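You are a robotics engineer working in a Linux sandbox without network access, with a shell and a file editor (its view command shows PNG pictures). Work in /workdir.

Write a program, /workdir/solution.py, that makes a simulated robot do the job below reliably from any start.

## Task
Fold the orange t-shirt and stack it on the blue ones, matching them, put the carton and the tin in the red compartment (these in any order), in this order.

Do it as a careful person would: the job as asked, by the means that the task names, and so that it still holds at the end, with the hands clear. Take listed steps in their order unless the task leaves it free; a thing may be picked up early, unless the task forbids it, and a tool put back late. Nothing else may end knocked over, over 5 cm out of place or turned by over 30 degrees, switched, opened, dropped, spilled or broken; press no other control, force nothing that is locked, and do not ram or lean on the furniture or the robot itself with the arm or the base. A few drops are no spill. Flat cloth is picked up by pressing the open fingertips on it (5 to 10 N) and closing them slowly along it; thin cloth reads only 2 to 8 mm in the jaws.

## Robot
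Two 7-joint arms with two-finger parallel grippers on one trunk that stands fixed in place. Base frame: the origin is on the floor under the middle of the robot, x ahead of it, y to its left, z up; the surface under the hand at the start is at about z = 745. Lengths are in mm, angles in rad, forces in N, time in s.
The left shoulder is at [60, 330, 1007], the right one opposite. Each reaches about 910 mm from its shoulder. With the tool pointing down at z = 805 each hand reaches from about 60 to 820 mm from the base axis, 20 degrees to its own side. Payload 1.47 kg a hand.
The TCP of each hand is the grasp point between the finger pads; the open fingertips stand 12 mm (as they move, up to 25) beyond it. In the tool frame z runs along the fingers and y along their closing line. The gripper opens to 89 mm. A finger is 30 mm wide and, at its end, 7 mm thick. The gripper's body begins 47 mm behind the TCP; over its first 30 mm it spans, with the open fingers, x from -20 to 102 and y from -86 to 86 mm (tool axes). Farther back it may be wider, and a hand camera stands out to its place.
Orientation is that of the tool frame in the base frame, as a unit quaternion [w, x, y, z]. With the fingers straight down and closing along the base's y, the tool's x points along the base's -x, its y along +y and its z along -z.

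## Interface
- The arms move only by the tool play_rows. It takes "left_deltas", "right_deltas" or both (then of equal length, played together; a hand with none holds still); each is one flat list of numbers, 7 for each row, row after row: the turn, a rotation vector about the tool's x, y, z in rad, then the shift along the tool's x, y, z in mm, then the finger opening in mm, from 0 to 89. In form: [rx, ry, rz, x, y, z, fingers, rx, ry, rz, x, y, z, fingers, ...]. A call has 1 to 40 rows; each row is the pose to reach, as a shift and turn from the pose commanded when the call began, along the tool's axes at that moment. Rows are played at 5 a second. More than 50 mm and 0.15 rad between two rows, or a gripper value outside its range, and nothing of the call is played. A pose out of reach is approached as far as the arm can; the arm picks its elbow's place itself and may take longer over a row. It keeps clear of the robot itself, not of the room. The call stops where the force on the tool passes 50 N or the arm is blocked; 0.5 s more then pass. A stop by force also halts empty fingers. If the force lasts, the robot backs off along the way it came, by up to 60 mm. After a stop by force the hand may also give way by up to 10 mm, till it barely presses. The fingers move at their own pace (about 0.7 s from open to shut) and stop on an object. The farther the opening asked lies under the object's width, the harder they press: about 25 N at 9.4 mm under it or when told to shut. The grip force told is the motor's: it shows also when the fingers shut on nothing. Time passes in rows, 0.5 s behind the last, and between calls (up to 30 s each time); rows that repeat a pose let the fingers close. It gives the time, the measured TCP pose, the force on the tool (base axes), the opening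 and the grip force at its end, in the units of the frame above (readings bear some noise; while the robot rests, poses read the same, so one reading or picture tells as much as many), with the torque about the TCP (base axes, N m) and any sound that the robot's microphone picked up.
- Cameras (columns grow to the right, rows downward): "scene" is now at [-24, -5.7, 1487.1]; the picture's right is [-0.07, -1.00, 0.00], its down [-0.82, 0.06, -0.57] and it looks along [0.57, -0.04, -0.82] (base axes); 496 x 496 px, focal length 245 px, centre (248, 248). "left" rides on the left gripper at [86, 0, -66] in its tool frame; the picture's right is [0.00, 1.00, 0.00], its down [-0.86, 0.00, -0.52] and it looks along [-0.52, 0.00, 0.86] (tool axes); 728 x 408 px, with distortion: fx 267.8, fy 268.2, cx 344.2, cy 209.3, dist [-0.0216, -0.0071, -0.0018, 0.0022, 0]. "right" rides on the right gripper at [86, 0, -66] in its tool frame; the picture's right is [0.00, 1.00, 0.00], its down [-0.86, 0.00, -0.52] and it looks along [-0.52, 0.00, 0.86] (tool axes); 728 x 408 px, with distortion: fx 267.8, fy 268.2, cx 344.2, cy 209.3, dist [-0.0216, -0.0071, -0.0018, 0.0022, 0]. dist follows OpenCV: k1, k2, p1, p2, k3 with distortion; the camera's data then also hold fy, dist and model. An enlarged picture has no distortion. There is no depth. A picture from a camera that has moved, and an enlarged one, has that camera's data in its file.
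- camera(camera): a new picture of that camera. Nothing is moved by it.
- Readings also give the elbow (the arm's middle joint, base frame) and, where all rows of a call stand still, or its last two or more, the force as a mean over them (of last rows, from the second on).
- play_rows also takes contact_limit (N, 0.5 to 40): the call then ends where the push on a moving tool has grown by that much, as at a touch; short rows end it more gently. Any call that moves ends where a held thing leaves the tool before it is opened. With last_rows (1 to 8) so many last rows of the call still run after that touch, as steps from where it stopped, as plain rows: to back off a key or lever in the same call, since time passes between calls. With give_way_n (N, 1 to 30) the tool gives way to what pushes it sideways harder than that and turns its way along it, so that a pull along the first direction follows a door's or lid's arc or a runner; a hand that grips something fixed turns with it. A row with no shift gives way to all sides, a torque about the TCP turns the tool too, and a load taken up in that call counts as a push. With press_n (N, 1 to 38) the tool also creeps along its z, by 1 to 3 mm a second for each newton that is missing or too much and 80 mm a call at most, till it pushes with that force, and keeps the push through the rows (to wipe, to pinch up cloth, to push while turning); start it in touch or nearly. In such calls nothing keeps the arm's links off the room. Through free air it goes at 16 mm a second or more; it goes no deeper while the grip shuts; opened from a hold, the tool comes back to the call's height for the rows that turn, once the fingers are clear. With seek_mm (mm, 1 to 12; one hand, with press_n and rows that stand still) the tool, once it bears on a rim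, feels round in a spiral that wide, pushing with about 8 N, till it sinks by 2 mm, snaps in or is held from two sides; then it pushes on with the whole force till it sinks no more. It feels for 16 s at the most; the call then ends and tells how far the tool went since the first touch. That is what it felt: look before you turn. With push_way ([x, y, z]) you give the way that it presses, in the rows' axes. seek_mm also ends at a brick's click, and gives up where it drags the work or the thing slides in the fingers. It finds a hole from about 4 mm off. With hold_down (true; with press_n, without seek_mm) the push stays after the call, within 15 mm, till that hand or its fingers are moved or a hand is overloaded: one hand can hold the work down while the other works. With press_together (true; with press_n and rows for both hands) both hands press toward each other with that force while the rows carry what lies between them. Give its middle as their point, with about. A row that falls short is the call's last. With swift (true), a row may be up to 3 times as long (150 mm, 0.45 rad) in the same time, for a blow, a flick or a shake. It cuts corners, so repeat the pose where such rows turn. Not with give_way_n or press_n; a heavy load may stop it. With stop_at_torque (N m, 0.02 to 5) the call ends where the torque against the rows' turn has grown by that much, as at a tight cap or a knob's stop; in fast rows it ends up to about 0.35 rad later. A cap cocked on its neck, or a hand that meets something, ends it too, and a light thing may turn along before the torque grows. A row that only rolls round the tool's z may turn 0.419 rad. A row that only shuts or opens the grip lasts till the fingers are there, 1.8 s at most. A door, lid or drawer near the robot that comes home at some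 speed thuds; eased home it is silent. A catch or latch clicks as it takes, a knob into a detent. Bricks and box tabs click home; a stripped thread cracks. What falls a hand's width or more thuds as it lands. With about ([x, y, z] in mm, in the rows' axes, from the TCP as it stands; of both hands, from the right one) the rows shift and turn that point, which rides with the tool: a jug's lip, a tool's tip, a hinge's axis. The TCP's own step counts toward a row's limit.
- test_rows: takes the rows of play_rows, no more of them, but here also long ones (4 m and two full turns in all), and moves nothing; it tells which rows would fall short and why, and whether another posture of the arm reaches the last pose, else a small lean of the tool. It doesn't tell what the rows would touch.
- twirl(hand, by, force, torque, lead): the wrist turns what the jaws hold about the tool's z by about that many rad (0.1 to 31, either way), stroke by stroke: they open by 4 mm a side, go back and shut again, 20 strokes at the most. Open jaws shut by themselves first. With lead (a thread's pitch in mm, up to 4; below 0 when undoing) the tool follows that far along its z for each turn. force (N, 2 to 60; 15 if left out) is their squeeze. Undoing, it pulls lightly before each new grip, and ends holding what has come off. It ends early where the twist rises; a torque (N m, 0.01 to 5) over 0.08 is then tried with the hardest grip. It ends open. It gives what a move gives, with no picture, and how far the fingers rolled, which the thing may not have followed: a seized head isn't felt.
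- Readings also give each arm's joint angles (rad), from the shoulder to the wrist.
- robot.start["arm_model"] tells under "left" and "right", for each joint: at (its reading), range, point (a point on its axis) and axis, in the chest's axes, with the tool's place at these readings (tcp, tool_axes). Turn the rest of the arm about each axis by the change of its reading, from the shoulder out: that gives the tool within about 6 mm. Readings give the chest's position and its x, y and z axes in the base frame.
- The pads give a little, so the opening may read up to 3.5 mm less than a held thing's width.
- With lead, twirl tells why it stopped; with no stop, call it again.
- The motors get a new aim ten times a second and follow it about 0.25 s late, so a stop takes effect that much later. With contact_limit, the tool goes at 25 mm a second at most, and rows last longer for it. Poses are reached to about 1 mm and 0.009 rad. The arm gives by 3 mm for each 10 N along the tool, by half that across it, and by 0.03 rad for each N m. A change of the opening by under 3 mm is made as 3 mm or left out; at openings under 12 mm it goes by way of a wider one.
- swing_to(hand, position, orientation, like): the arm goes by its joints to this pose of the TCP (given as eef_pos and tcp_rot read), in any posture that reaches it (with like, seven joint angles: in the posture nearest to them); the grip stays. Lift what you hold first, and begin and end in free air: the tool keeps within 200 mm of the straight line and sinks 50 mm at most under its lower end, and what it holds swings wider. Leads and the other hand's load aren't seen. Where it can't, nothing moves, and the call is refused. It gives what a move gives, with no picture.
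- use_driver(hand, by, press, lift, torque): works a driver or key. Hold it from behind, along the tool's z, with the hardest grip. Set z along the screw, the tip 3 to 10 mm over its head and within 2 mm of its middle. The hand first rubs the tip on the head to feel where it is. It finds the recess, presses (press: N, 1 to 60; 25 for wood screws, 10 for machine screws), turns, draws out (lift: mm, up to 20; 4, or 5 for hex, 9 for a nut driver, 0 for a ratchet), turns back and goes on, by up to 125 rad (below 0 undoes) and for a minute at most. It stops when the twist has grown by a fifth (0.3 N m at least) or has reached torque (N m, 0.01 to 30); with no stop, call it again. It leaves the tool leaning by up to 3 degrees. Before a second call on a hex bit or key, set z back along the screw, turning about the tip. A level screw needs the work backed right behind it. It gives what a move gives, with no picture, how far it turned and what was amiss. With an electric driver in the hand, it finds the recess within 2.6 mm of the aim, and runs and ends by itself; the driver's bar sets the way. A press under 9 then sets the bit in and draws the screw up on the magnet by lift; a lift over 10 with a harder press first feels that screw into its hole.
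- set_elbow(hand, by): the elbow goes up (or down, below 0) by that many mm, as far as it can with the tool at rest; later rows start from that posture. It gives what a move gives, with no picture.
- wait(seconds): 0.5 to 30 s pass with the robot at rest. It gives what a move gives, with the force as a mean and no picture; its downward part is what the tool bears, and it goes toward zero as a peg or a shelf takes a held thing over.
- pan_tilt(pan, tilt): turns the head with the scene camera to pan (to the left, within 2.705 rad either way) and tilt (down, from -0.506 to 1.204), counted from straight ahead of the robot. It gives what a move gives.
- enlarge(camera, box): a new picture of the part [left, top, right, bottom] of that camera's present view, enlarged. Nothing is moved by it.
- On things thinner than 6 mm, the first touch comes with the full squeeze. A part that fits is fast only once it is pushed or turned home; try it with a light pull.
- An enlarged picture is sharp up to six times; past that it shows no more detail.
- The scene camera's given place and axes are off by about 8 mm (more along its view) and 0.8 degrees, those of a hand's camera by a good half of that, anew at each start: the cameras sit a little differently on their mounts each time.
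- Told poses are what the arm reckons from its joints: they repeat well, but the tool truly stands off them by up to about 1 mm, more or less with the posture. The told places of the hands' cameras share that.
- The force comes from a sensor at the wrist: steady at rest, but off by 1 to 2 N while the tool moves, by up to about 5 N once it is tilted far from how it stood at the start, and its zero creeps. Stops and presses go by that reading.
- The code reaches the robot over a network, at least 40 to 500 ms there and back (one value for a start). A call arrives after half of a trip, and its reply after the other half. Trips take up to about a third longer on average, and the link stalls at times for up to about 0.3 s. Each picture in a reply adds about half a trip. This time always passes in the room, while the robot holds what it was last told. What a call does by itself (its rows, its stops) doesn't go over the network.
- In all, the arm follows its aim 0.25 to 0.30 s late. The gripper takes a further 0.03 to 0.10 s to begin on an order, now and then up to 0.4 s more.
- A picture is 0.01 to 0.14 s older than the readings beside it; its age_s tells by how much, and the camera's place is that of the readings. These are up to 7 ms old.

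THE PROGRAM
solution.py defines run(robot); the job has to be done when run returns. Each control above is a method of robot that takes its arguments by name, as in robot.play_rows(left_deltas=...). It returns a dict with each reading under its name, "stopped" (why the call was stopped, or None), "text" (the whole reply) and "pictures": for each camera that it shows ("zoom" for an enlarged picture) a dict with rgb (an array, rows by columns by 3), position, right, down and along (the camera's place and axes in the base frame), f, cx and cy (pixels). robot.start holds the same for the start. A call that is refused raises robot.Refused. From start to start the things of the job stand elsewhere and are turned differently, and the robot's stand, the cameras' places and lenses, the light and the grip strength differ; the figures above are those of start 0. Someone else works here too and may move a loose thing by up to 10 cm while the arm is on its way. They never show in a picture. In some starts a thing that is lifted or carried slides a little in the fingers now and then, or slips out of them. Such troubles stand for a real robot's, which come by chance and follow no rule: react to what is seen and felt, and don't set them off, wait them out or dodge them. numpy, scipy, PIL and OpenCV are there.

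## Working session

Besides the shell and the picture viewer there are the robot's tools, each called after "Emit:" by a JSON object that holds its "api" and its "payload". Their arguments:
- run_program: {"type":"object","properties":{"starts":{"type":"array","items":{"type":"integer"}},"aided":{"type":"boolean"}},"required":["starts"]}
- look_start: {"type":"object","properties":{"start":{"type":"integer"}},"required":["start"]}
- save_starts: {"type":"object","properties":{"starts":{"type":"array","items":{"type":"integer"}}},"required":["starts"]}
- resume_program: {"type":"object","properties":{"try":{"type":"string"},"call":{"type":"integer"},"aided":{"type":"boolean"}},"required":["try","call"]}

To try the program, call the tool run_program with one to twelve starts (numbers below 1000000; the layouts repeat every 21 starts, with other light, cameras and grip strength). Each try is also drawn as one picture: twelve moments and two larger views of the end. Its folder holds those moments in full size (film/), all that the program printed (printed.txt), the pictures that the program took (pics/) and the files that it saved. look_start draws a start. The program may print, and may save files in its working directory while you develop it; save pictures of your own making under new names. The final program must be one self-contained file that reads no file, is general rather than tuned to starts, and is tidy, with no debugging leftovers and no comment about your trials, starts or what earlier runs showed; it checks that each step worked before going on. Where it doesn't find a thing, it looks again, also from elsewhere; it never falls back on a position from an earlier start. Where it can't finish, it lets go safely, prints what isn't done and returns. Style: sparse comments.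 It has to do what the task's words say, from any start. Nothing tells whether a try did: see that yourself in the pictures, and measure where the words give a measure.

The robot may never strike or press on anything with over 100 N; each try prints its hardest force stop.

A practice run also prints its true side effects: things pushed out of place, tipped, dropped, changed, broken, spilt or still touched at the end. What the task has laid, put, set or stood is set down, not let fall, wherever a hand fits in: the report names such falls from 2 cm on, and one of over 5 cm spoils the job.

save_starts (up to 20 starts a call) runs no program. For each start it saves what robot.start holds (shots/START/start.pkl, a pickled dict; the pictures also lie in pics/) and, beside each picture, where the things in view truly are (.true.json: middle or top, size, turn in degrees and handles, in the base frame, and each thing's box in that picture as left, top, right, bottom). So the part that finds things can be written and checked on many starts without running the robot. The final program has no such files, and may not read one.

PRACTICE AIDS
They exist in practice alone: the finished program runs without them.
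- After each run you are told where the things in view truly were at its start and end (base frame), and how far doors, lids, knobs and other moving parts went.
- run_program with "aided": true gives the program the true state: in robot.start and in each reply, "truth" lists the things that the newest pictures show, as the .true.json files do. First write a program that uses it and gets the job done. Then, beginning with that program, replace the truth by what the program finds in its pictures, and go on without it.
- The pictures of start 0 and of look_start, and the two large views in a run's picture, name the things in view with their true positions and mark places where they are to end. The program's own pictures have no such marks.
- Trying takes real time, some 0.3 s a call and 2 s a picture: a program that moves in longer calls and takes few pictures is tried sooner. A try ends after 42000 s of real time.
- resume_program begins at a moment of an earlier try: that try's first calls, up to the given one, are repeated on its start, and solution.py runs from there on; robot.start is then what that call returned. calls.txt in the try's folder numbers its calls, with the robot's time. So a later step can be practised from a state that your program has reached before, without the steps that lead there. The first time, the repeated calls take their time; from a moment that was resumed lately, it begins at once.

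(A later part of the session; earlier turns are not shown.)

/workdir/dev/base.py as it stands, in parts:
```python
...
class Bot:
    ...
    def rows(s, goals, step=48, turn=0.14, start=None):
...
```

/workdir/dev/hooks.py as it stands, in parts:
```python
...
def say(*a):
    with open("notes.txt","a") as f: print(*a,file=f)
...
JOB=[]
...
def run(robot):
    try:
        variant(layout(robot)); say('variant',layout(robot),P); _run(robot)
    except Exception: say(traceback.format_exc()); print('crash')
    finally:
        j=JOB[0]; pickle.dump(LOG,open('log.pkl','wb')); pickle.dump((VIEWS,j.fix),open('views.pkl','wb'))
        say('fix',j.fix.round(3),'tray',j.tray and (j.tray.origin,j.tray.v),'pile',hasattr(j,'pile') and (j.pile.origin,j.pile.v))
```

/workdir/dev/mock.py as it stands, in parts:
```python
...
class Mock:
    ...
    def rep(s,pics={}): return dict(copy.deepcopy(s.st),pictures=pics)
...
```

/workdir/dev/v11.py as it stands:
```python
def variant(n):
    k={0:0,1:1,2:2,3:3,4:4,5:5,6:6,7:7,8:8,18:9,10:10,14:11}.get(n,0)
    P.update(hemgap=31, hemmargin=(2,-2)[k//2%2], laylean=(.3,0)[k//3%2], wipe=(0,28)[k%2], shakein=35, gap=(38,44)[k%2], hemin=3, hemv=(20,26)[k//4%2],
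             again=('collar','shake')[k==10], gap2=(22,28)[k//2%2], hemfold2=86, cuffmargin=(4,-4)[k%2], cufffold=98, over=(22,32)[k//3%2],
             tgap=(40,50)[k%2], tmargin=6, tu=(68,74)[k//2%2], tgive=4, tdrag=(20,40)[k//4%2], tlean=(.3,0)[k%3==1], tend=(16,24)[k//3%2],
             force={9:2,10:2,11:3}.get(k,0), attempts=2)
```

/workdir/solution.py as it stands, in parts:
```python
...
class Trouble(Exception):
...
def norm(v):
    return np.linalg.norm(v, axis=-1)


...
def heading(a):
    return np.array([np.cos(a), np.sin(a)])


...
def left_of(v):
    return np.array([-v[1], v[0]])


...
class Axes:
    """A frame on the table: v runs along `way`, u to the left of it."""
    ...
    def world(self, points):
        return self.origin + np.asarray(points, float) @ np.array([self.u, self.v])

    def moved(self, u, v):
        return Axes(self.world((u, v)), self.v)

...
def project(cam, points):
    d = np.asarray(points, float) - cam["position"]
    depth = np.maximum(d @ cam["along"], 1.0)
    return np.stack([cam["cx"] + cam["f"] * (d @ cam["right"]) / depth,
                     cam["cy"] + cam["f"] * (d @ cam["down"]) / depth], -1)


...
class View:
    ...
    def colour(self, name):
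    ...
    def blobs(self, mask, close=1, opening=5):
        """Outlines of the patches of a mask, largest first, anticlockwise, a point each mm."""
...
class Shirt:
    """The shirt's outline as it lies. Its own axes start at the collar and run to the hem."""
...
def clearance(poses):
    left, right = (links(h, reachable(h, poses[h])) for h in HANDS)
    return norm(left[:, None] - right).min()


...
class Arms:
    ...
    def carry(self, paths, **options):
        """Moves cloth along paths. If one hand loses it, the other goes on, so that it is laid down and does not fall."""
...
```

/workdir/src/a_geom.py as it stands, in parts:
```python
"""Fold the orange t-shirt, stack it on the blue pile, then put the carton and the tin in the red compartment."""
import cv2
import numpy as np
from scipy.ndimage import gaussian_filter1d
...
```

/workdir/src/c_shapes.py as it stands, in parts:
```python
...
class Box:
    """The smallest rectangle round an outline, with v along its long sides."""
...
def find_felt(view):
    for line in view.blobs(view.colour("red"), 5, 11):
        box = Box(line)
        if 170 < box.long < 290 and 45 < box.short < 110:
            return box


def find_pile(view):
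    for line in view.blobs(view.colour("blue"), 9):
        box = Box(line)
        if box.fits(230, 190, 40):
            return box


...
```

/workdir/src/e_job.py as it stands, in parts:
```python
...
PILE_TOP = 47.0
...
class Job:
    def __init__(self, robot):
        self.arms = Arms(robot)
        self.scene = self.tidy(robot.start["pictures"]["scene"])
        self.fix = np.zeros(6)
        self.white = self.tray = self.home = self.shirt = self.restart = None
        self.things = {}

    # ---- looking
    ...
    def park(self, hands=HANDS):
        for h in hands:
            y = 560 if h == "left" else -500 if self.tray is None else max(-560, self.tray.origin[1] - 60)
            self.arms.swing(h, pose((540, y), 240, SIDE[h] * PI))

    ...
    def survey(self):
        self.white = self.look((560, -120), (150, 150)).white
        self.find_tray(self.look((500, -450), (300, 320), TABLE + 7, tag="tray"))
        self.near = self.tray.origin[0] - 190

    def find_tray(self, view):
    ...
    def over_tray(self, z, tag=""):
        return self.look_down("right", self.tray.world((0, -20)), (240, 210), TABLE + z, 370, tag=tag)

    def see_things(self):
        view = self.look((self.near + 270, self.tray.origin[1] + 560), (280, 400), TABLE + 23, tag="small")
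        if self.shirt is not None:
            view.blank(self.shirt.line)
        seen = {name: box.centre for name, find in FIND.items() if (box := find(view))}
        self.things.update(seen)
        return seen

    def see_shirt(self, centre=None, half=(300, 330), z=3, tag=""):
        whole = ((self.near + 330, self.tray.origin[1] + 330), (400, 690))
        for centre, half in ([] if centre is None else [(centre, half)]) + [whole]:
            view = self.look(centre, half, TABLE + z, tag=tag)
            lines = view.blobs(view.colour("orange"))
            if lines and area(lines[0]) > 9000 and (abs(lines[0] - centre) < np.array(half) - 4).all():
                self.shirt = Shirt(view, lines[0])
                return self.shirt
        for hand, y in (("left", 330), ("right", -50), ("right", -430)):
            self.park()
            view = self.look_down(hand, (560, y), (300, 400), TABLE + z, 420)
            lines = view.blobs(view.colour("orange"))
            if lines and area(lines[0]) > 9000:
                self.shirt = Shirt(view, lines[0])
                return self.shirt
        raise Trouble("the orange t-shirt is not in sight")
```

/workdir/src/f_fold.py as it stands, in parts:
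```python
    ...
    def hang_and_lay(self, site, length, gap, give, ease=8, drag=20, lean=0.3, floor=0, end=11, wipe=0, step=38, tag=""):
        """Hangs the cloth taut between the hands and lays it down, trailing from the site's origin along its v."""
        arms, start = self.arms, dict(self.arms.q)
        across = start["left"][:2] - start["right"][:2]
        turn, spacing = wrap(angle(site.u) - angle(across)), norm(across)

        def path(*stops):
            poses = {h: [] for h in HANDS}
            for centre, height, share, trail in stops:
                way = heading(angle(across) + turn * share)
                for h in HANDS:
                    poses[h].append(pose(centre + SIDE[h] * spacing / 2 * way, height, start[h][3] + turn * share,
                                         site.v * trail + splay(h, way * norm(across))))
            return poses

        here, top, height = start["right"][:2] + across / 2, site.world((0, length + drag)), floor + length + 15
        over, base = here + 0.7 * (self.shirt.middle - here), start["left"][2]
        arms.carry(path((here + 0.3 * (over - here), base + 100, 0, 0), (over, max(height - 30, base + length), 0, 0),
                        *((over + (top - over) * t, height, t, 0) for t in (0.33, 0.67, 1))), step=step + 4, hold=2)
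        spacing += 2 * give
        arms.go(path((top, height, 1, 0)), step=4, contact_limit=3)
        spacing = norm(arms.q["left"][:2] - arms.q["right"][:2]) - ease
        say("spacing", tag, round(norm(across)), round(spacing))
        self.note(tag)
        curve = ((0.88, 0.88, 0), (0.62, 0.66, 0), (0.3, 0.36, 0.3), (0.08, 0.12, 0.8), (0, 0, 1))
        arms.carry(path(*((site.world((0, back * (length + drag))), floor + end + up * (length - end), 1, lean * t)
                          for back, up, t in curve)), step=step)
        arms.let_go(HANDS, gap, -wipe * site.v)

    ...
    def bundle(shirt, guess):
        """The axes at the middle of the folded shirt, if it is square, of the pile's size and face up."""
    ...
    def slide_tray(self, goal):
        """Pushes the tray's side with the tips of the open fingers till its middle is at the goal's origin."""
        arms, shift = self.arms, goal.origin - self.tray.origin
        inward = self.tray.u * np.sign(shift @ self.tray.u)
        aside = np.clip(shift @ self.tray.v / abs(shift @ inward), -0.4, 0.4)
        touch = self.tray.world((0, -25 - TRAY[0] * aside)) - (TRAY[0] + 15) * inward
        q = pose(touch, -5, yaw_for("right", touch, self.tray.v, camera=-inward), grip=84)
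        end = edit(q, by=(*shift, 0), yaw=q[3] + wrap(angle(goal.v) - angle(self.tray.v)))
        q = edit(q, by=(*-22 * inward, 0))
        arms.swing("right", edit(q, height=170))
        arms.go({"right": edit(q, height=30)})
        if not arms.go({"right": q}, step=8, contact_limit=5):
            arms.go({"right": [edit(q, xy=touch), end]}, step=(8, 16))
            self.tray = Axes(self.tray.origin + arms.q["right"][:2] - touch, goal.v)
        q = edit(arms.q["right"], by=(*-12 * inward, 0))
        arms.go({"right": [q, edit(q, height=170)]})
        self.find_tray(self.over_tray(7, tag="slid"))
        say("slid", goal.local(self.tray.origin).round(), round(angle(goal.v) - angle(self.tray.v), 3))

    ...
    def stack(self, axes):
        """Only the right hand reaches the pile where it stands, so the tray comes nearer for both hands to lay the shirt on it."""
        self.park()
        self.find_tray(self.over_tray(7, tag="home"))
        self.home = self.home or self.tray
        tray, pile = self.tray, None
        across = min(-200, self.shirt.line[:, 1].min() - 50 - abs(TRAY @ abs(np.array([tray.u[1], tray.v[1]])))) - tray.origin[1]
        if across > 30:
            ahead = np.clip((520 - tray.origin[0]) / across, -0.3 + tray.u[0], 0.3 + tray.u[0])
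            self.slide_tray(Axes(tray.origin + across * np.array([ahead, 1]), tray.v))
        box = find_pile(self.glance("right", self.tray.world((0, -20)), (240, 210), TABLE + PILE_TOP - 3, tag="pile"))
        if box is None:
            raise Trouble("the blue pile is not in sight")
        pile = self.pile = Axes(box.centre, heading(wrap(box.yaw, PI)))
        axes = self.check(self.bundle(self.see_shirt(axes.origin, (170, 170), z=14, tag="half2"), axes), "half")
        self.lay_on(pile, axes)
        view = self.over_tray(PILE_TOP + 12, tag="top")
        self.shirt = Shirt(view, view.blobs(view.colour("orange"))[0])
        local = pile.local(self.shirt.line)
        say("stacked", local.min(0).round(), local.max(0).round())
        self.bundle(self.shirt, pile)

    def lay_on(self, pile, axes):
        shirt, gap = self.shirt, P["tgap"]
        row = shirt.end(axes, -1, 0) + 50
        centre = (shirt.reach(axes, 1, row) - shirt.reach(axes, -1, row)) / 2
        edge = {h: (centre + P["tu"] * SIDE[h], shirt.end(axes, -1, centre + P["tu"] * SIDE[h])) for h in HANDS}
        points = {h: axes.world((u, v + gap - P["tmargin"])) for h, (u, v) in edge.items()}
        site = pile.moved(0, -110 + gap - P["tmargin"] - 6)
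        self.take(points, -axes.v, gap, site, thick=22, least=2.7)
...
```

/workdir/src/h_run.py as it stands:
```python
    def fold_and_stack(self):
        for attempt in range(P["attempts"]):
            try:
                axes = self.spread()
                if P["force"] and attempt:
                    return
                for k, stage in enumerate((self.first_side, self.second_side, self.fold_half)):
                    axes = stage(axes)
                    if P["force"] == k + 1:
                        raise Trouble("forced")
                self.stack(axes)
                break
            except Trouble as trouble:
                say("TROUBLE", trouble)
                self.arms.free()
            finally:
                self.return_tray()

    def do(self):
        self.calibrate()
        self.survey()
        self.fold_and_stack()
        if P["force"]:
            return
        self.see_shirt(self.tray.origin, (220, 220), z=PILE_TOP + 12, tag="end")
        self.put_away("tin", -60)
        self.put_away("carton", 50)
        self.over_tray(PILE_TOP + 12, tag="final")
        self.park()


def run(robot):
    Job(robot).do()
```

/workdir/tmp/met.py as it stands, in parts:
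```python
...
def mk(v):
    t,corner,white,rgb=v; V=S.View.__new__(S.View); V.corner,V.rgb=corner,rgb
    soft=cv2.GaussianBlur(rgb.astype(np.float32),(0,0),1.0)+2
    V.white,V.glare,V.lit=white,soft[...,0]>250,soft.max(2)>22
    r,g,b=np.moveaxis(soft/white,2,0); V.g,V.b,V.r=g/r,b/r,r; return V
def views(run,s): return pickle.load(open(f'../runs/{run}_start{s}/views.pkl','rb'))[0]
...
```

```bash
cd /workdir; python - <<'E'
p='src/e_job.py'; s=open(p).read()
s=s.replace("y = 560 if h == \"left\" else -500 if self.tray is None else max(-560, self.tray.origin[1] - 60)","y = 560 if h == \"left\" else max(-560, self.right - 60)")
s=s.replace("        self.things = {}\n","        self.things, self.near, self.right = {}, 250, -440\n")
s=s.replace("        self.near = self.tray.origin[0] - 190\n","        self.near, self.right = self.tray.origin - (190, 0)\n")
s=s.replace("self.tray.origin[1] + 560","self.right + 560").replace("self.tray.origin[1] + 330","self.right + 330")
open(p,'w').write(s)
p='src/f_fold.py'; s=open(p).read()
s=s.replace("""        aside = np.clip(shift @ self.tray.v / abs(shift @ inward), -0.4, 0.4)
""","""        aside = np.clip(shift @ self.tray.v / (shift @ inward), -0.4, 0.4)
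        shift = (shift @ inward) * (inward + aside * self.tray.v)
""")
s=s.replace("""        self.lay_on(pile, axes)
        view = self.over_tray(PILE_TOP + 12, tag="top")
        self.shirt = Shirt(view, view.blobs(view.colour("orange"))[0])
        local = pile.local(self.shirt.line)
        say("stacked", local.min(0).round(), local.max(0).round())
        self.bundle(self.shirt, pile)
""","""        self.lay_on(pile, axes)
        self.restart = "shake", pile
        local = pile.local(self.see_stacked("top").line)
        say("stacked", local.min(0).round(), local.max(0).round())
        self.bundle(self.shirt, pile)

    def see_stacked(self, tag):
        view = self.over_tray(PILE_TOP + 12, tag=tag)
        lines = view.blobs(view.colour("orange"))
        if not lines:
            raise Trouble("the t-shirt is not on the pile")
        self.shirt = Shirt(view, lines[0])
        return self.shirt
""")
s=s.replace("tray, pile = self.tray, None","tray = self.tray")
open(p,'w').write(s)
p='src/h_run.py'; s=open(p).read()
s=s.replace("""self.see_shirt(self.tray.origin, (220, 220), z=PILE_TOP + 12, tag="end")""","""self.see_stacked("end")""")
open(p,'w').write(s)
E
cat > dev/mock2.py <<'E'
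"""Draws the scene, for dry runs."""
import pickle,numpy as np,cv2,sys
from mock import Mock
class Mock2(Mock):
    def __init__(s,n,S):
        super().__init__(n); s.S=S; s.T={t['name']:t for t in s.start['truth']}; s.held=None; s.O=None
        s.pos={k:np.array(s.T[k]['centre'][:2]) for k in('carton','tin')}; s.yaw={k:np.radians(s.T[k]['yaw']) for k in s.pos}
    def play_rows(s,**k):
        r=super().play_rows(**k)
        for h in('left','right'):
            if h+'_deltas' not in k: continue
            p=np.array(s.st[h+'_eef_pos']); g=k[h+'_deltas'][-1]
            for nm,size in(('carton',70),('tin',50)):
                if s.held==(h,nm):
                    s.pos[nm]=p[:2]
                    if g>size: s.held=None
                elif np.linalg.norm(p[:2]-s.pos[nm])<12 and p[2]<775 and 20<g<size: s.held=(h,nm)
                if s.held==(h,nm): s.st[h+'_grip_width']=size-1
        return s.rep()
    def enlarge(s,camera,box):
        S=s.S; assert box[2]-box[0]>10 and box[3]-box[1]>10,box
        cam=dict(position=np.array([400.,-100,6750]),right=np.array([0,-1.,0]),down=np.array([-1.,0,0]),along=np.array([0,0,-1.]),f=6000,cx=900,cy=700)
        im=np.full((1200,1800,3),(180,165,150),np.uint8)
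        def poly(P,c): cv2.fillPoly(im,[np.round(S.project(cam,np.c_[P,np.full(len(P),750)])).astype(np.int32)],c)
        R=np.array([(1,1),(1,-1),(-1,-1),(-1,1)]); k=s.T['red compartment']; A=S.Axes(k['top'][:2],S.heading(np.radians(k['yaw']+90))); tag=S.TAG[0]; j=S.JOB[-1]
        if j.tray: A=j.tray.moved(0,134)
        poly(A.world(R*(116,32)),(140,25,30)); poly(A.world(R*(90,110)+(0,-180)),(40,70,130))
        for nm,c in s.pos.items():
            if nm=='carton': poly(S.Axes(c,S.heading(s.yaw[nm])).world(R*(25,35)),(220,50,105))
            else: poly(c+25*S.heading(np.linspace(0,6.3,30)).T,(230,180,60)); poly(c+18*S.heading(np.linspace(0,6.3,30)).T,(200,50,50))
        half=np.array([(0,14),(28,11),(53,0),(143,43),(246,127),(178,205),(153,185),(153,430)]); O=np.vstack([half,half[::-1]*(-1,1)]).astype(float); up=None
        if tag=='heap' and s.O is None: s.O=np.array(s.T['orange t-shirt']['corners'])[:,:2],None
        elif tag=='dragged': O[:,1]=np.minimum(O[:,1],210); s.O=S.Axes((640,-100),S.heading(2.9)).world(O),None
        elif tag=='laid': O[:,1]=np.maximum(O[:,1]-120,0); s.O=s.sites[-1].world(O),None
        elif tag=='shaken': O[:,0]*=.7; s.O=s.sites[-1].world(O),None
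        elif tag=='flat':
            if s.hem: O[:,1]=430-O[:,1]
            s.O=s.sites[-1].world(O),s.sites[-1].world((0,280)) if s.hem else None
        elif tag[:4] in('side','half'):
            O[:,0]=np.minimum(O[:,0],92)
            if tag!='side1': O[:,0]=np.clip(O[:,0],-92,92)
            if tag[:4]=='half': O[:,1]=np.maximum(O[:,1],215); up=s.sites[-1].world((0,300))
            s.O=s.sites[-1].world(O),up
        elif tag in('top','end','final'): s.O=A.world(R*(92,110)+(0,-180)),A.world((0,-200))
        if s.O:
            poly(s.O[0],(200,103,42))
            if s.O[1] is not None: poly(s.O[1]+R*28,(230,230,230))
        return s.rep({'zoom':dict(cam,rgb=im)})
E
cat > tmp/dry.py <<'E'
import sys,os,importlib; sys.path[:0]=['/workdir','/workdir/dev']
from mock2 import Mock2; import solution as S, numpy as np
for n in map(int,sys.argv[1].split(',')):
    importlib.reload(S)
    if os.path.exists('notes.txt'): os.remove('notes.txt')
    m=Mock2(n,S); f=S.Job.choose_site; m.sites=[]
    def g(s,*a): m.sites.append(f(s,*a)); return m.sites[-1]
    S.Job.choose_site=g; leans=[]; p=S.Arms.pinch; he=S.Job.hang_by_end
    def hb(s,a,hem): m.hem=hem; return he(s,a,hem)
    S.Job.hang_by_end=hb
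    def pinch(s,spots,*a,**k):
        r=p(s,spots,*a,**k); leans.append('/'.join('%.2f,%.2f'%(abs(s.q[h][4:6]@spots[h][1]),abs(s.q[h][4:6]@S.left_of(spots[h][1]))) for h in spots).replace('0.00,0.00','-').replace('0.','.')+(' c%d'%S.clearance(s.q) if len(spots)>1 and S.clearance(s.q)<200 else '')); return r
    S.Arms.pinch=pinch; pl=S.Arms.play; low=[]
    def play(s,rows,**k):
        if len(rows)>1:
            c=min(S.clearance(dict(left=a,right=b)) for a,b in zip(rows['left'],rows['right']))
            if c<145: low.append((len(S.LOG),round(c)))
        return pl(s,rows,**k)
    S.Arms.play=play
    S.run(m); t=open('notes.txt').read()
    print(n,m.st['t'],[l[5:] for l in t.split('\n') if l.startswith('site')],' | '.join(leans),low,[l for l in t.split('\n') if l.startswith(('TROUB','slid','in '))],t[t.index('Traceback'):][-700:] if 'Traceback' in t else '')
E
cat src/*.py dev/hooks.py dev/v11.py > solution.py; cd tmp; python dry.py 0,1,2,7,18,10,14
```

```text
crash
0 168.5 ['762 11 333 -128', '786 -3 309 -96', '768 74 429 -320'] - | -/- | -/- | .00,.02/- c179 | -/- | .00,.26/.00,.26 c149 | .00,.23/.00,.23 c169 [(83, 114), (85, 142)] ['slid [ 0. -0.] 0.0', 'slid [-0. -0.] -0.0', 'in tin [-58.  -0.]']            ~~~~^^^^^^^
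  File "/workdir/solution.py", line 1067, in run
    Job(robot).do()
    ~~~~~~~~~~~~~^^
  File "/workdir/solution.py", line 1061, in do
    self.put_away("carton", 50)
    ~~~~~~~~~~~~~^^^^^^^^^^^^^^
  File "/workdir/solution.py", line 1023, in put_away
    self.find_tray(self.over_tray(7))
    ~~~~~~~~~~~~~~^^^^^^^^^^^^^^^^^^^
  File "/workdir/solution.py", line 635, in find_tray
    raise Trouble("the red compartment is not in sight")
solution.Trouble: the red compartment is not in sight

fix [0. 0. 0. 0. 0. 0.] tray (array([ 427.1037289 , -527.72639373]), array([0.99762897, 0.0688218 ])) pile (array([ 426.96081543, -329.31881714]), array([0.99764487, 0.06859086]))

crash
1 170.3 ['762 11 341 -136', '786 -14 325 -80', '771 74 461 -304'] - | -/- | -/- | -/- | -/- | .00,.26/.00,.26 c144 | .00,.23/.00,.23 c169 [(83, 112), (84, 143), (85, 138)] ['slid [-0. -0.] 0.0', 'slid [0. 0.] 0.0', 'in tin [-58.  -1.]']        ~~~~^^^^^^^
  File "/workdir/solution.py", line 1067, in run
    Job(robot).do()
    ~~~~~~~~~~~~~^^
  File "/workdir/solution.py", line 1061, in do
    self.put_away("carton", 50)
    ~~~~~~~~~~~~~^^^^^^^^^^^^^^
  File "/workdir/solution.py", line 1023, in put_away
    self.find_tray(self.over_tray(7))
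    ~~~~~~~~~~~~~~^^^^^^^^^^^^^^^^^^^
  File "/workdir/solution.py", line 635, in find_tray
    raise Trouble("the red compartment is not in sight")
solution.Trouble: the red compartment is not in sight

fix [0. 0. 0. 0. 0. 0.] tray (array([ 442.6130509 , -576.13583623]), array([ 0.99464429, -0.10335732])) pile (array([ 473.71231079, -311.65161133]), array([ 0.99446994, -0.10502161]))

crash
2 97.3 ['762 3 315 -32', '762 3 315 -32'] .02,.10 [] ['TROUBLE the t-shirt lies on the tray', 'TROUBLE the t-shirt lies on the tray', 'in tin [-59.  -1.]'] ot)); say('variant',layout(robot),P); _run(robot)
                                                            ~~~~^^^^^^^
  File "/workdir/solution.py", line 1067, in run
    Job(robot).do()
    ~~~~~~~~~~~~~^^
  File "/workdir/solution.py", line 1061, in do
    self.put_away("carton", 50)
    ~~~~~~~~~~~~~^^^^^^^^^^^^^^
  File "/workdir/solution.py", line 1023, in put_away
    self.find_tray(self.over_tray(7))
    ~~~~~~~~~~~~~~^^^^^^^^^^^^^^^^^^^
  File "/workdir/solution.py", line 635, in find_tray
    raise Trouble("the red compartment is not in sight")
solution.Trouble: the red compartment is not in sight

fix [0. 0. 0. 0. 0. 0.] tray (array([ 473., -425.]), array([1., 0.])) pile False

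crash
7 95.3 ['762 0 305 0', '762 0 305 0'] .01,.04 [] ['TROUBLE the t-shirt lies on the tray', 'TROUBLE the t-shirt lies on the tray', 'in tin [-59.  -1.]'] P); _run(robot)
                                                            ~~~~^^^^^^^
  File "/workdir/solution.py", line 1067, in run
    Job(robot).do()
    ~~~~~~~~~~~~~^^
  File "/workdir/solution.py", line 1061, in do
    self.put_away("carton", 50)
    ~~~~~~~~~~~~~^^^^^^^^^^^^^^
  File "/workdir/solution.py", line 1023, in put_away
    self.find_tray(self.over_tray(7))
    ~~~~~~~~~~~~~~^^^^^^^^^^^^^^^^^^^
  File "/workdir/solution.py", line 635, in find_tray
    raise Trouble("the red compartment is not in sight")
solution.Trouble: the red compartment is not in sight

fix [0. 0. 0. 0. 0. 0.] tray (array([ 478.54775699, -429.55434163]), array([ 0.98731724, -0.15875981])) pile False

18 129.0 ['764 11 363 -136', '791 -3 315 -112', '769 74 403 -352', '798 9 323 -152', '791 -3 315 -112'] - | -/- | -/- | .00,.02/- c172 | -/- | .00,.24/.00,.24 c144 | .01,.02/- [(64, 138), (89, 106), (90, 145), (91, 101)] ['TROUBLE forced'] 
10 125.5 ['761 6 313 -64', '785 0 297 -80', '765 74 393 -304', '765 6 297 16', '785 0 297 -80'] - | -/- | -/- | .00,.02/- c179 | -/- | - | .00,.12/.02,.15 c187 [] ['TROUBLE forced'] 
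14 137.9 ['762 9 338 -96', '785 -3 314 -104', '768 74 402 -344', '768 6 306 -56', '785 -3 314 -104'] - | -/- | -/- | .00,.02/- c175 | -/- | .00,.26/.00,.26 c148 | - | .00,.12/.00,.12 c184 [(64, 142), (83, 108), (85, 137)] ['TROUBLE forced'] 
```

```bash
cd /workdir; python - <<'E'
p='src/c_shapes.py'; s=open(p).read()
s=s.replace('''    for line in view.blobs(view.colour("red"), 5, 11):
        box = Box(line)
        if 170 < box.long < 290 and 45 < box.short < 110:
''','''    """A thing that lies on the felt may cut it in two."""
    lines = view.blobs(view.colour("red"), 5, 11)[:4]
    for line in lines + [np.vstack(pair) for pair in combinations(lines, 2)]:
        box = Box(line)
        if 205 < box.long < 275 and 45 < box.short < 110:
''')
open(p,'w').write(s)
p='src/a_geom.py'; s=open(p).read()
s=s.replace("import cv2\n","from itertools import combinations\n\nimport cv2\n")
open(p,'w').write(s)
p='dev/mock2.py'; s=open(p).read()
s=s.replace("S.Axes((640,-100),","S.Axes((640,max(-100,j.right+420)),")
open(p,'w').write(s)
p='src/f_fold.py'; s=open(p).read()
s=s.replace('''        over, base = here + 0.7 * (self.shirt.middle - here), start["left"][2]
        arms.carry(path((here + 0.3 * (over - here), base + 100, 0, 0), (over, max(height - 30, base + length), 0, 0),
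                        *((over + (top - over) * t, height, t, 0) for t in (0.33, 0.67, 1))), step=step + 4, hold=2)
''','''        close, base = spacing < 200, start["left"][2]
        over, early = here + (0.3 if close else 0.7) * (self.shirt.middle - here), 0.5 * close
        arms.carry(path((here + 0.3 * (over - here), base + 100, 0.3 * early, 0), (over, max(height - 30, base + length), early, 0),
                        *((over + (top - over) * t, height, early + (1 - early) * t, 0) for t in (0.33, 0.67, 1))), step=step + 4, hold=2)
''')
open(p,'w').write(s)
E
cat src/*.py dev/hooks.py dev/v11.py > solution.py; cd tmp; python dry.py 0,1,2,7,18,10,14; python - <<'E'
from met import *
for s in (0,1,2,3,4,5,6,7,8,18,10,14):
    out=[]
    for v in views('010',s):
        if v[0] in('tray','pile'):
            V=mk(v); b=S.find_felt(V); out.append((v[0],b and (round(b.long),round(b.short))))
            if v[0]=='pile': b=S.find_pile(V); out.append(b and (round(b.long),round(b.short)))
    print(s,out)
E
```

```text
0 189.0 ['762 11 333 -128', '786 -3 309 -96', '768 74 429 -320'] - | -/- | -/- | .00,.02/- c179 | -/- | .00,.26/.00,.26 c149 | .00,.23/.00,.23 c169 [(83, 114), (85, 142)] ['slid [ 0. -0.] 0.0', 'slid [-0. -0.] -0.0', 'in tin [-58.  -0.]', 'in carton [52.  0.]'] 
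1 189.0 ['762 11 341 -136', '786 -14 325 -80', '771 74 461 -304'] - | -/- | -/- | -/- | -/- | .00,.26/.00,.26 c144 | .00,.23/.00,.23 c169 [(83, 112), (84, 143), (85, 138)] ['slid [-0. -0.] 0.0', 'slid [0. 0.] 0.0', 'in tin [-58.  -1.]', 'in carton [51. -2.]'] 
2 217.4 ['762 3 315 -32', '816 0 283 -48', '767 74 379 -256'] .02,.10 | -/- | -/- | .01,.04/- c192 | -/- | .00,.26/.00,.26 c166 | .00,.19/.00,.19 c175 [(84, 140)] ['slid [0. 0.] 0.0', 'slid [0. 0.] 0.0', 'in tin [-59.  -1.]', 'in carton [50. -1.]'] 
7 214.8 ['762 0 305 0', '808 0 289 -64', '768 74 385 -248'] .01,.04 | -/- | -/- | .01,.04/- c183 | -/- | .00,.26/.00,.26 c166 | .00,.19/.00,.19 c175 [(84, 141)] ['slid [ 0. -0.] 0.001', 'slid [ 1. -0.] 0.001', 'in tin [-59.  -1.]', 'in carton [50. -1.]'] 
18 128.2 ['764 11 363 -136', '791 -3 315 -112', '769 74 403 -352', '798 9 323 -152', '791 -3 315 -112'] - | -/- | -/- | .00,.02/- c172 | -/- | .00,.24/.00,.24 c144 | .01,.02/- [(64, 138), (89, 106), (90, 145), (91, 132)] ['TROUBLE forced'] 
10 125.5 ['761 6 313 -64', '785 0 297 -80', '765 74 393 -304', '765 6 297 16', '785 0 297 -80'] - | -/- | -/- | .00,.02/- c179 | -/- | - | .00,.12/.02,.15 c187 [] ['TROUBLE forced'] 
14 137.5 ['762 9 338 -96', '785 -3 314 -104', '768 74 402 -344', '768 6 306 -56', '785 -3 314 -104'] - | -/- | -/- | .00,.02/- c175 | -/- | .00,.26/.00,.26 c148 | - | .00,.12/.00,.12 c184 [(64, 142), (83, 108), (85, 137)] ['TROUBLE forced'] 
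0 [('tray', (231, 63)), ('pile', (218, 66)), (214, 176)]
1 [('tray', (233, 61)), ('pile', (218, 66)), (214, 177)]
2 [('tray', (235, 62)), ('pile', (212, 63)), (210, 172)]
3 [('tray', (232, 62)), ('pile', (217, 65)), (213, 176)]
4 [('tray', (232, 60)), ('pile', (214, 65)), (210, 174)]
5 [('tray', (236, 62)), ('pile', (221, 67)), (216, 179)]
6 [('tray', (234, 63))]
7 [('tray', (236, 60))]
8 [('tray', (230, 59)), ('pile', (214, 65)), (211, 174)]
18 [('tray', (232, 62))]
10 [('tray', (233, 62))]
14 [('tray', (232, 61)), ('pile', (214, 63)), (211, 174)]
```

```bash
cd /workdir; sed -i 's/0.5 \* close$/P["early"] * close/' src/f_fold.py; sed -i 's/force={9/early=(.5,0)[k in(1,4,6,8)], force={9/' dev/v11.py; cat src/*.py dev/hooks.py dev/v11.py > solution.py; cd tmp; python dry.py 8 | cut -c1-200
```

```text
8 215.4 ['764 9 358 -96', '803 -6 334 -112', '766 74 406 -304'] .02,.08 | -/- | -/- | .01,.06/- c172 | -/- | .00,.26/.00,.26 c154 | .00,.23/.00,.23 c169 [(64, 143), (83, 120)] ['slid [-0.  0.] -0.0', 
```

Emit:
{"api": "run_program", "payload": {"starts": [0,1,2,3,4,5,6,7,8,18,10,14], "aided": true}}

```text
start 0: the program ran to its end; ended at 451 s after 208 calls; force stops 0; side effects: none; picture: runs/011_start0/film.png
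truly, at the start (base frame, mm): orange t-shirt middle [657.0, 272.0, 777.0], its own corners (two of the hem, then the upper outer ends) [[578.0, 278.0, 746.0], [651.0, 276.0, 746.0], [693.0, 167.0, 746.0], [613.0, 356.0, 746.0]], the middle of its top edge [737.0, 238.0, 750.0], 21% lying open; carton middle [389.0, 164.0, 757.0], turned 0.0 degrees; red compartment top [561.0, -519.0, 750.0], turned -86.0 degrees; tin middle [281.0, 200.0, 758.0], turned -113.0 degrees
truly, at the end (base frame, mm): orange t-shirt middle [389.0, -526.0, 803.0], its own corners (two of the hem, then the upper outer ends) [[493.0, -478.0, 801.0], [483.0, -566.0, 800.0], [377.0, -541.0, 797.0], [447.0, -531.0, 796.0]], the middle of its top edge [489.0, -524.0, 798.0], 32% lying open; carton middle [557.0, -476.0, 762.0], turned -87.0 degrees; red compartment top [565.0, -522.0, 750.0], turned -87.0 degrees; tin middle [568.0, -586.0, 763.0], turned -90.0 degrees; folded blue t-shirt middle [385.0, -532.0, 781.0], turned -87.0 degrees; gift tray middle [431.0, -530.0, 756.0], turned -87.0 degrees; folded blue t-shirt middle [392.0, -530.0, 760.0], turned -87.0 degrees

start 1: the program ran to its end; ended at 446 s after 155 calls; force stops 0; side effects: none; picture: runs/011_start1/film.png
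truly, at the start (base frame, mm): orange t-shirt middle [584.0, 223.0, 777.0], its own corners (two of the hem, then the upper outer ends) [[510.0, 195.0, 746.0], [577.0, 224.0, 746.0], [660.0, 142.0, 746.0], [509.0, 280.0, 746.0]], the middle of its top edge [671.0, 226.0, 750.0], 21% lying open; carton middle [408.0, 127.0, 757.0], turned 75.0 degrees; red compartment top [576.0, -590.0, 750.0], turned -96.0 degrees; tin middle [277.0, 171.0, 758.0], turned -82.0 degrees
truly, at the end (base frame, mm): orange t-shirt middle [539.0, -135.0, 758.0], its own corners (two of the hem, then the upper outer ends) [[424.0, -52.0, 757.0], [328.0, -174.0, 749.0], [601.0, -260.0, 776.0], [683.0, -60.0, 778.0]], the middle of its top edge [669.0, -178.0, 752.0], 59% lying open; carton middle [408.0, 127.0, 757.0], turned 75.0 degrees; red compartment top [577.0, -590.0, 750.0], turned -96.0 degrees; tin middle [277.0, 171.0, 758.0], turned -82.0 degrees; folded blue t-shirt middle [398.0, -572.0, 781.0], turned -96.0 degrees; folded blue t-shirt middle [402.0, -578.0, 760.0], turned -96.0 degrees; gift tray middle [443.0, -577.0, 756.0], turned -96.0 degrees
crash

start 2: the program ran to its end; ended at 319 s after 120 calls; force stops 0; side effects: none; picture: runs/011_start2/film.png
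truly, at the start (base frame, mm): orange t-shirt middle [735.0, 321.0, 777.0], its own corners (two of the hem, then the upper outer ends) [[658.0, 304.0, 746.0], [728.0, 323.0, 746.0], [800.0, 231.0, 746.0], [669.0, 388.0, 746.0]], the middle of its top edge [822.0, 311.0, 750.0], 21% lying open; carton middle [470.0, 251.0, 757.0], turned -170.0 degrees; red compartment top [607.0, -425.0, 750.0], turned -90.0 degrees; tin middle [384.0, 328.0, 758.0], turned -70.0 degrees
truly, at the end (base frame, mm): orange t-shirt middle [485.0, 39.0, 760.0], its own corners (two of the hem, then the upper outer ends) [[613.0, 66.0, 747.0], [651.0, 38.0, 751.0], [416.0, -33.0, 754.0], [509.0, 76.0, 762.0]], the middle of its top edge [288.0, 19.0, 757.0], 35% lying open; carton middle [470.0, 251.0, 757.0], turned -170.0 degrees; red compartment top [607.0, -425.0, 750.0], turned -90.0 degrees; tin middle [384.0, 328.0, 758.0], turned -70.0 degrees; folded blue t-shirt middle [427.0, -425.0, 781.0], turned -90.0 degrees; folded blue t-shirt middle [432.0, -426.0, 760.0], turned -90.0 degrees; gift tray middle [473.0, -425.0, 756.0], turned -90.0 degrees
crash

start 3: the program ran to its end; ended at 408 s after 179 calls; force stops 0; side effects: none; picture: runs/011_start3/film.png
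truly, at the start (base frame, mm): orange t-shirt middle [693.0, 149.0, 777.0], its own corners (two of the hem, then the upper outer ends) [[618.0, 124.0, 746.0], [686.0, 151.0, 746.0], [767.0, 67.0, 746.0], [620.0, 209.0, 746.0]], the middle of its top edge [780.0, 150.0, 750.0], 20% lying open; carton middle [381.0, 123.0, 757.0], turned -125.0 degrees; red compartment top [566.0, -589.0, 750.0], turned -94.0 degrees; tin middle [294.0, 145.0, 758.0], turned -98.0 degrees
truly, at the end (base frame, mm): orange t-shirt middle [386.0, -581.0, 804.0], its own corners (two of the hem, then the upper outer ends) [[486.0, -579.0, 800.0], [473.0, -640.0, 810.0], [393.0, -591.0, 796.0], [421.0, -593.0, 812.0]], the middle of its top edge [489.0, -585.0, 803.0], 30% lying open; carton middle [563.0, -552.0, 762.0], turned -95.0 degrees; red compartment top [570.0, -596.0, 750.0], turned -94.0 degrees; tin middle [563.0, -663.0, 763.0], turned -87.0 degrees; folded blue t-shirt middle [390.0, -582.0, 781.0], turned -94.0 degrees; gift tray middle [436.0, -586.0, 756.0], turned -94.0 degrees; folded blue t-shirt middle [395.0, -587.0, 760.0], turned -94.0 degrees

start 4: the program ran to its end; ended at 346 s after 159 calls; force stops 0; side effects: none; picture: runs/011_start4/film.png
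truly, at the start (base frame, mm): orange t-shirt middle [694.0, 264.0, 777.0], its own corners (two of the hem, then the upper outer ends) [[615.0, 260.0, 746.0], [687.0, 268.0, 746.0], [743.0, 165.0, 746.0], [639.0, 342.0, 746.0]], the middle of its top edge [778.0, 241.0, 750.0], 21% lying open; carton middle [505.0, 174.0, 757.0], turned 158.0 degrees; red compartment top [670.0, -536.0, 750.0], turned -92.0 degrees; tin middle [373.0, 223.0, 758.0], turned -80.0 degrees
truly, at the end (base frame, mm): orange t-shirt middle [643.0, -642.0, 767.0], its own corners (two of the hem, then the upper outer ends) [[657.0, -671.0, 797.0], [730.0, -516.0, 747.0], [691.0, -729.0, 746.0], [573.0, -667.0, 760.0]], the middle of its top edge [518.0, -603.0, 768.0], 25% lying open; carton middle [689.0, -597.0, 779.0], turned 47.0 degrees; red compartment top [550.0, -793.0, 750.0], turned -131.0 degrees; tin middle [648.0, -602.0, 758.0], turned -78.0 degrees; folded blue t-shirt middle [414.0, -675.0, 781.0], turned -131.0 degrees; folded blue t-shirt middle [414.0, -676.0, 760.0], turned -131.0 degrees; gift tray middle [449.0, -706.0, 756.0], turned -131.0 degrees

start 5: the program ran to its end; ended at 410 s after 154 calls; force stops 0; side effects: none; picture: runs/011_start5/film.png
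truly, at the start (base frame, mm): orange t-shirt middle [663.0, 222.0, 777.0], its own corners (two of the hem, then the upper outer ends) [[588.0, 248.0, 746.0], [658.0, 227.0, 746.0], [671.0, 111.0, 746.0], [642.0, 314.0, 746.0]], the middle of its top edge [732.0, 169.0, 750.0], 20% lying open; carton middle [435.0, 224.0, 757.0], turned 93.0 degrees; red compartment top [571.0, -489.0, 750.0], turned -92.0 degrees; tin middle [283.0, 269.0, 758.0], turned -94.0 degrees
truly, at the end (base frame, mm): orange t-shirt middle [497.0, -98.0, 752.0], its own corners (two of the hem, then the upper outer ends) [[319.0, 40.0, 759.0], [302.0, -205.0, 755.0], [585.0, -252.0, 752.0], [625.0, 98.0, 752.0]], the middle of its top edge [671.0, -125.0, 747.0], 76% lying open; carton middle [435.0, 224.0, 757.0], turned 93.0 degrees; red compartment top [571.0, -489.0, 750.0], turned -92.0 degrees; tin middle [283.0, 269.0, 758.0], turned -94.0 degrees; folded blue t-shirt middle [391.0, -482.0, 781.0], turned -92.0 degrees; folded blue t-shirt middle [395.0, -485.0, 760.0], turned -92.0 degrees; gift tray middle [437.0, -484.0, 756.0], turned -92.0 degrees
crash

start 6: the program ran to its end; ended at 437 s after 209 calls; force stops 0; side effects: none; picture: runs/011_start6/film.png
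truly, at the start (base frame, mm): orange t-shirt middle [653.0, 277.0, 777.0], its own corners (two of the hem, then the upper outer ends) [[577.0, 300.0, 746.0], [648.0, 282.0, 746.0], [666.0, 167.0, 746.0], [627.0, 368.0, 746.0]], the middle of its top edge [724.0, 227.0, 750.0], 20% lying open; carton middle [432.0, 264.0, 757.0], turned -21.0 degrees; red compartment top [571.0, -477.0, 750.0], turned -91.0 degrees; tin middle [334.0, 256.0, 758.0], turned -97.0 degrees
truly, at the end (base frame, mm): orange t-shirt middle [396.0, -475.0, 803.0], its own corners (two of the hem, then the upper outer ends) [[494.0, -463.0, 799.0], [511.0, -525.0, 804.0], [395.0, -473.0, 803.0], [431.0, -500.0, 810.0]], the middle of its top edge [490.0, -476.0, 798.0], 30% lying open; carton middle [564.0, -428.0, 762.0], turned -91.0 degrees; red compartment top [576.0, -478.0, 750.0], turned -91.0 degrees; tin middle [568.0, -538.0, 763.0], turned -99.0 degrees; folded blue t-shirt middle [396.0, -475.0, 781.0], turned -91.0 degrees; gift tray middle [442.0, -476.0, 756.0], turned -91.0 degrees; folded blue t-shirt middle [401.0, -477.0, 760.0], turned -91.0 degrees

start 7: the program ran to its end; ended at 279 s after 119 calls; force stops 0; side effects: hamper was pushed out of place; picture: runs/011_start7/film.png
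truly, at the start (base frame, mm): orange t-shirt middle [723.0, 288.0, 777.0], its own corners (two of the hem, then the upper outer ends) [[644.0, 277.0, 746.0], [716.0, 290.0, 746.0], [780.0, 193.0, 746.0], [663.0, 360.0, 746.0]], the middle of its top edge [809.0, 271.0, 750.0], 20% lying open; carton middle [486.0, 326.0, 757.0], turned -70.0 degrees; red compartment top [611.0, -451.0, 750.0], turned -99.0 degrees; tin middle [377.0, 308.0, 758.0], turned -98.0 degrees
truly, at the end (base frame, mm): orange t-shirt middle [470.0, -228.0, 805.0], its own corners (two of the hem, then the upper outer ends) [[573.0, -242.0, 807.0], [558.0, -286.0, 802.0], [506.0, -247.0, 801.0], [447.0, -238.0, 814.0]], the middle of its top edge [566.0, -234.0, 809.0], 28% lying open; carton middle [486.0, 326.0, 757.0], turned -70.0 degrees; red compartment top [653.0, -259.0, 750.0], turned -99.0 degrees; tin middle [377.0, 308.0, 758.0], turned -98.0 degrees; folded blue t-shirt middle [475.0, -231.0, 781.0], turned -99.0 degrees; folded blue t-shirt middle [479.0, -239.0, 760.0], turned -99.0 degrees; gift tray middle [521.0, -238.0, 756.0], turned -99.0 degrees
crash

start 8: the program ran to its end; ended at 715 s after 352 calls; force stops 0; side effects: none; picture: runs/011_start8/film.png
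truly, at the start (base frame, mm): orange t-shirt middle [703.0, 184.0, 777.0], its own corners (two of the hem, then the upper outer ends) [[624.0, 172.0, 746.0], [696.0, 187.0, 746.0], [761.0, 90.0, 746.0], [641.0, 256.0, 746.0]], the middle of its top edge [789.0, 169.0, 750.0], 21% lying open; carton middle [437.0, 217.0, 757.0], turned 93.0 degrees; red compartment top [634.0, -534.0, 750.0], turned -91.0 degrees; tin middle [358.0, 211.0, 758.0], turned -62.0 degrees
truly, at the end (base frame, mm): orange t-shirt middle [532.0, -149.0, 754.0], its own corners (two of the hem, then the upper outer ends) [[362.0, -52.0, 749.0], [376.0, -201.0, 749.0], [629.0, -316.0, 748.0], [626.0, 1.0, 746.0]], the middle of its top edge [690.0, -200.0, 747.0], 68% lying open; carton middle [437.0, 217.0, 757.0], turned 93.0 degrees; red compartment top [634.0, -534.0, 750.0], turned -91.0 degrees; tin middle [478.0, -116.0, 768.0], turned -65.0 degrees
crash

start 18: the program ran to its end; ended at 365 s after 140 calls; force stops 0; side effects: none; picture: runs/011_start18/film.png
truly, at the start (base frame, mm): orange t-shirt middle [700.0, 228.0, 777.0], its own corners (two of the hem, then the upper outer ends) [[622.0, 243.0, 746.0], [694.0, 233.0, 746.0], [724.0, 120.0, 746.0], [665.0, 316.0, 746.0]], the middle of its top edge [776.0, 186.0, 750.0], 21% lying open; carton middle [465.0, 156.0, 757.0], turned -142.0 degrees; red compartment top [623.0, -516.0, 750.0], turned -87.0 degrees; tin middle [339.0, 188.0, 758.0], turned -102.0 degrees
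truly, at the end (base frame, mm): orange t-shirt middle [512.0, -121.0, 751.0], its own corners (two of the hem, then the upper outer ends) [[360.0, 12.0, 769.0], [309.0, -239.0, 758.0], [621.0, -349.0, 754.0], [629.0, 62.0, 752.0]], the middle of its top edge [697.0, -111.0, 747.0], 85% lying open; carton middle [465.0, 156.0, 757.0], turned -142.0 degrees; red compartment top [623.0, -516.0, 750.0], turned -87.0 degrees; tin middle [339.0, 188.0, 758.0], turned -102.0 degrees; folded blue t-shirt middle [443.0, -526.0, 781.0], turned -87.0 degrees; gift tray middle [489.0, -524.0, 756.0], turned -87.0 degrees; folded blue t-shirt middle [450.0, -524.0, 760.0], turned -87.0 degrees

start 10: the program ran to its end; ended at 379 s after 131 calls; force stops 0; side effects: none; picture: runs/011_start10/film.png
truly, at the start (base frame, mm): orange t-shirt middle [668.0, 290.0, 777.0], its own corners (two of the hem, then the upper outer ends) [[592.0, 314.0, 746.0], [663.0, 295.0, 746.0], [679.0, 180.0, 746.0], [644.0, 381.0, 746.0]], the middle of its top edge [739.0, 239.0, 750.0], 21% lying open; carton middle [408.0, 244.0, 757.0], turned -95.0 degrees; red compartment top [557.0, -475.0, 750.0], turned -90.0 degrees; tin middle [325.0, 260.0, 758.0], turned -56.0 degrees
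truly, at the end (base frame, mm): orange t-shirt middle [474.0, -77.0, 753.0], its own corners (two of the hem, then the upper outer ends) [[523.0, 145.0, 747.0], [342.0, 89.0, 754.0], [309.0, -207.0, 754.0], [681.0, -51.0, 746.0]], the middle of its top edge [529.0, -245.0, 747.0], 80% lying open; carton middle [408.0, 244.0, 757.0], turned -95.0 degrees; red compartment top [557.0, -475.0, 750.0], turned -90.0 degrees; tin middle [325.0, 260.0, 758.0], turned -56.0 degrees; folded blue t-shirt middle [377.0, -475.0, 781.0], turned -90.0 degrees; gift tray middle [423.0, -475.0, 756.0], turned -90.0 degrees; folded blue t-shirt middle [383.0, -476.0, 760.0], turned -90.0 degrees

start 14: the program ran to its end; ended at 309 s after 117 calls; force stops 0; side effects: none; picture: runs/011_start14/film.png
truly, at the start (base frame, mm): orange t-shirt middle [713.0, 245.0, 777.0], its own corners (two of the hem, then the upper outer ends) [[633.0, 248.0, 746.0], [707.0, 249.0, 746.0], [753.0, 142.0, 746.0], [665.0, 327.0, 746.0]], the middle of its top edge [794.0, 214.0, 750.0], 20% lying open; carton middle [460.0, 168.0, 757.0], turned 36.0 degrees; red compartment top [614.0, -529.0, 750.0], turned -89.0 degrees; tin middle [350.0, 233.0, 758.0], turned -106.0 degrees
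truly, at the end (base frame, mm): orange t-shirt middle [477.0, -25.0, 759.0], its own corners (two of the hem, then the upper outer ends) [[613.0, -23.0, 751.0], [655.0, -8.0, 747.0], [493.0, -65.0, 761.0], [511.0, 51.0, 746.0]], the middle of its top edge [334.0, -36.0, 765.0], 33% lying open; carton middle [460.0, 168.0, 757.0], turned 36.0 degrees; red compartment top [614.0, -529.0, 750.0], turned -89.0 degrees; tin middle [350.0, 233.0, 758.0], turned -106.0 degrees
```

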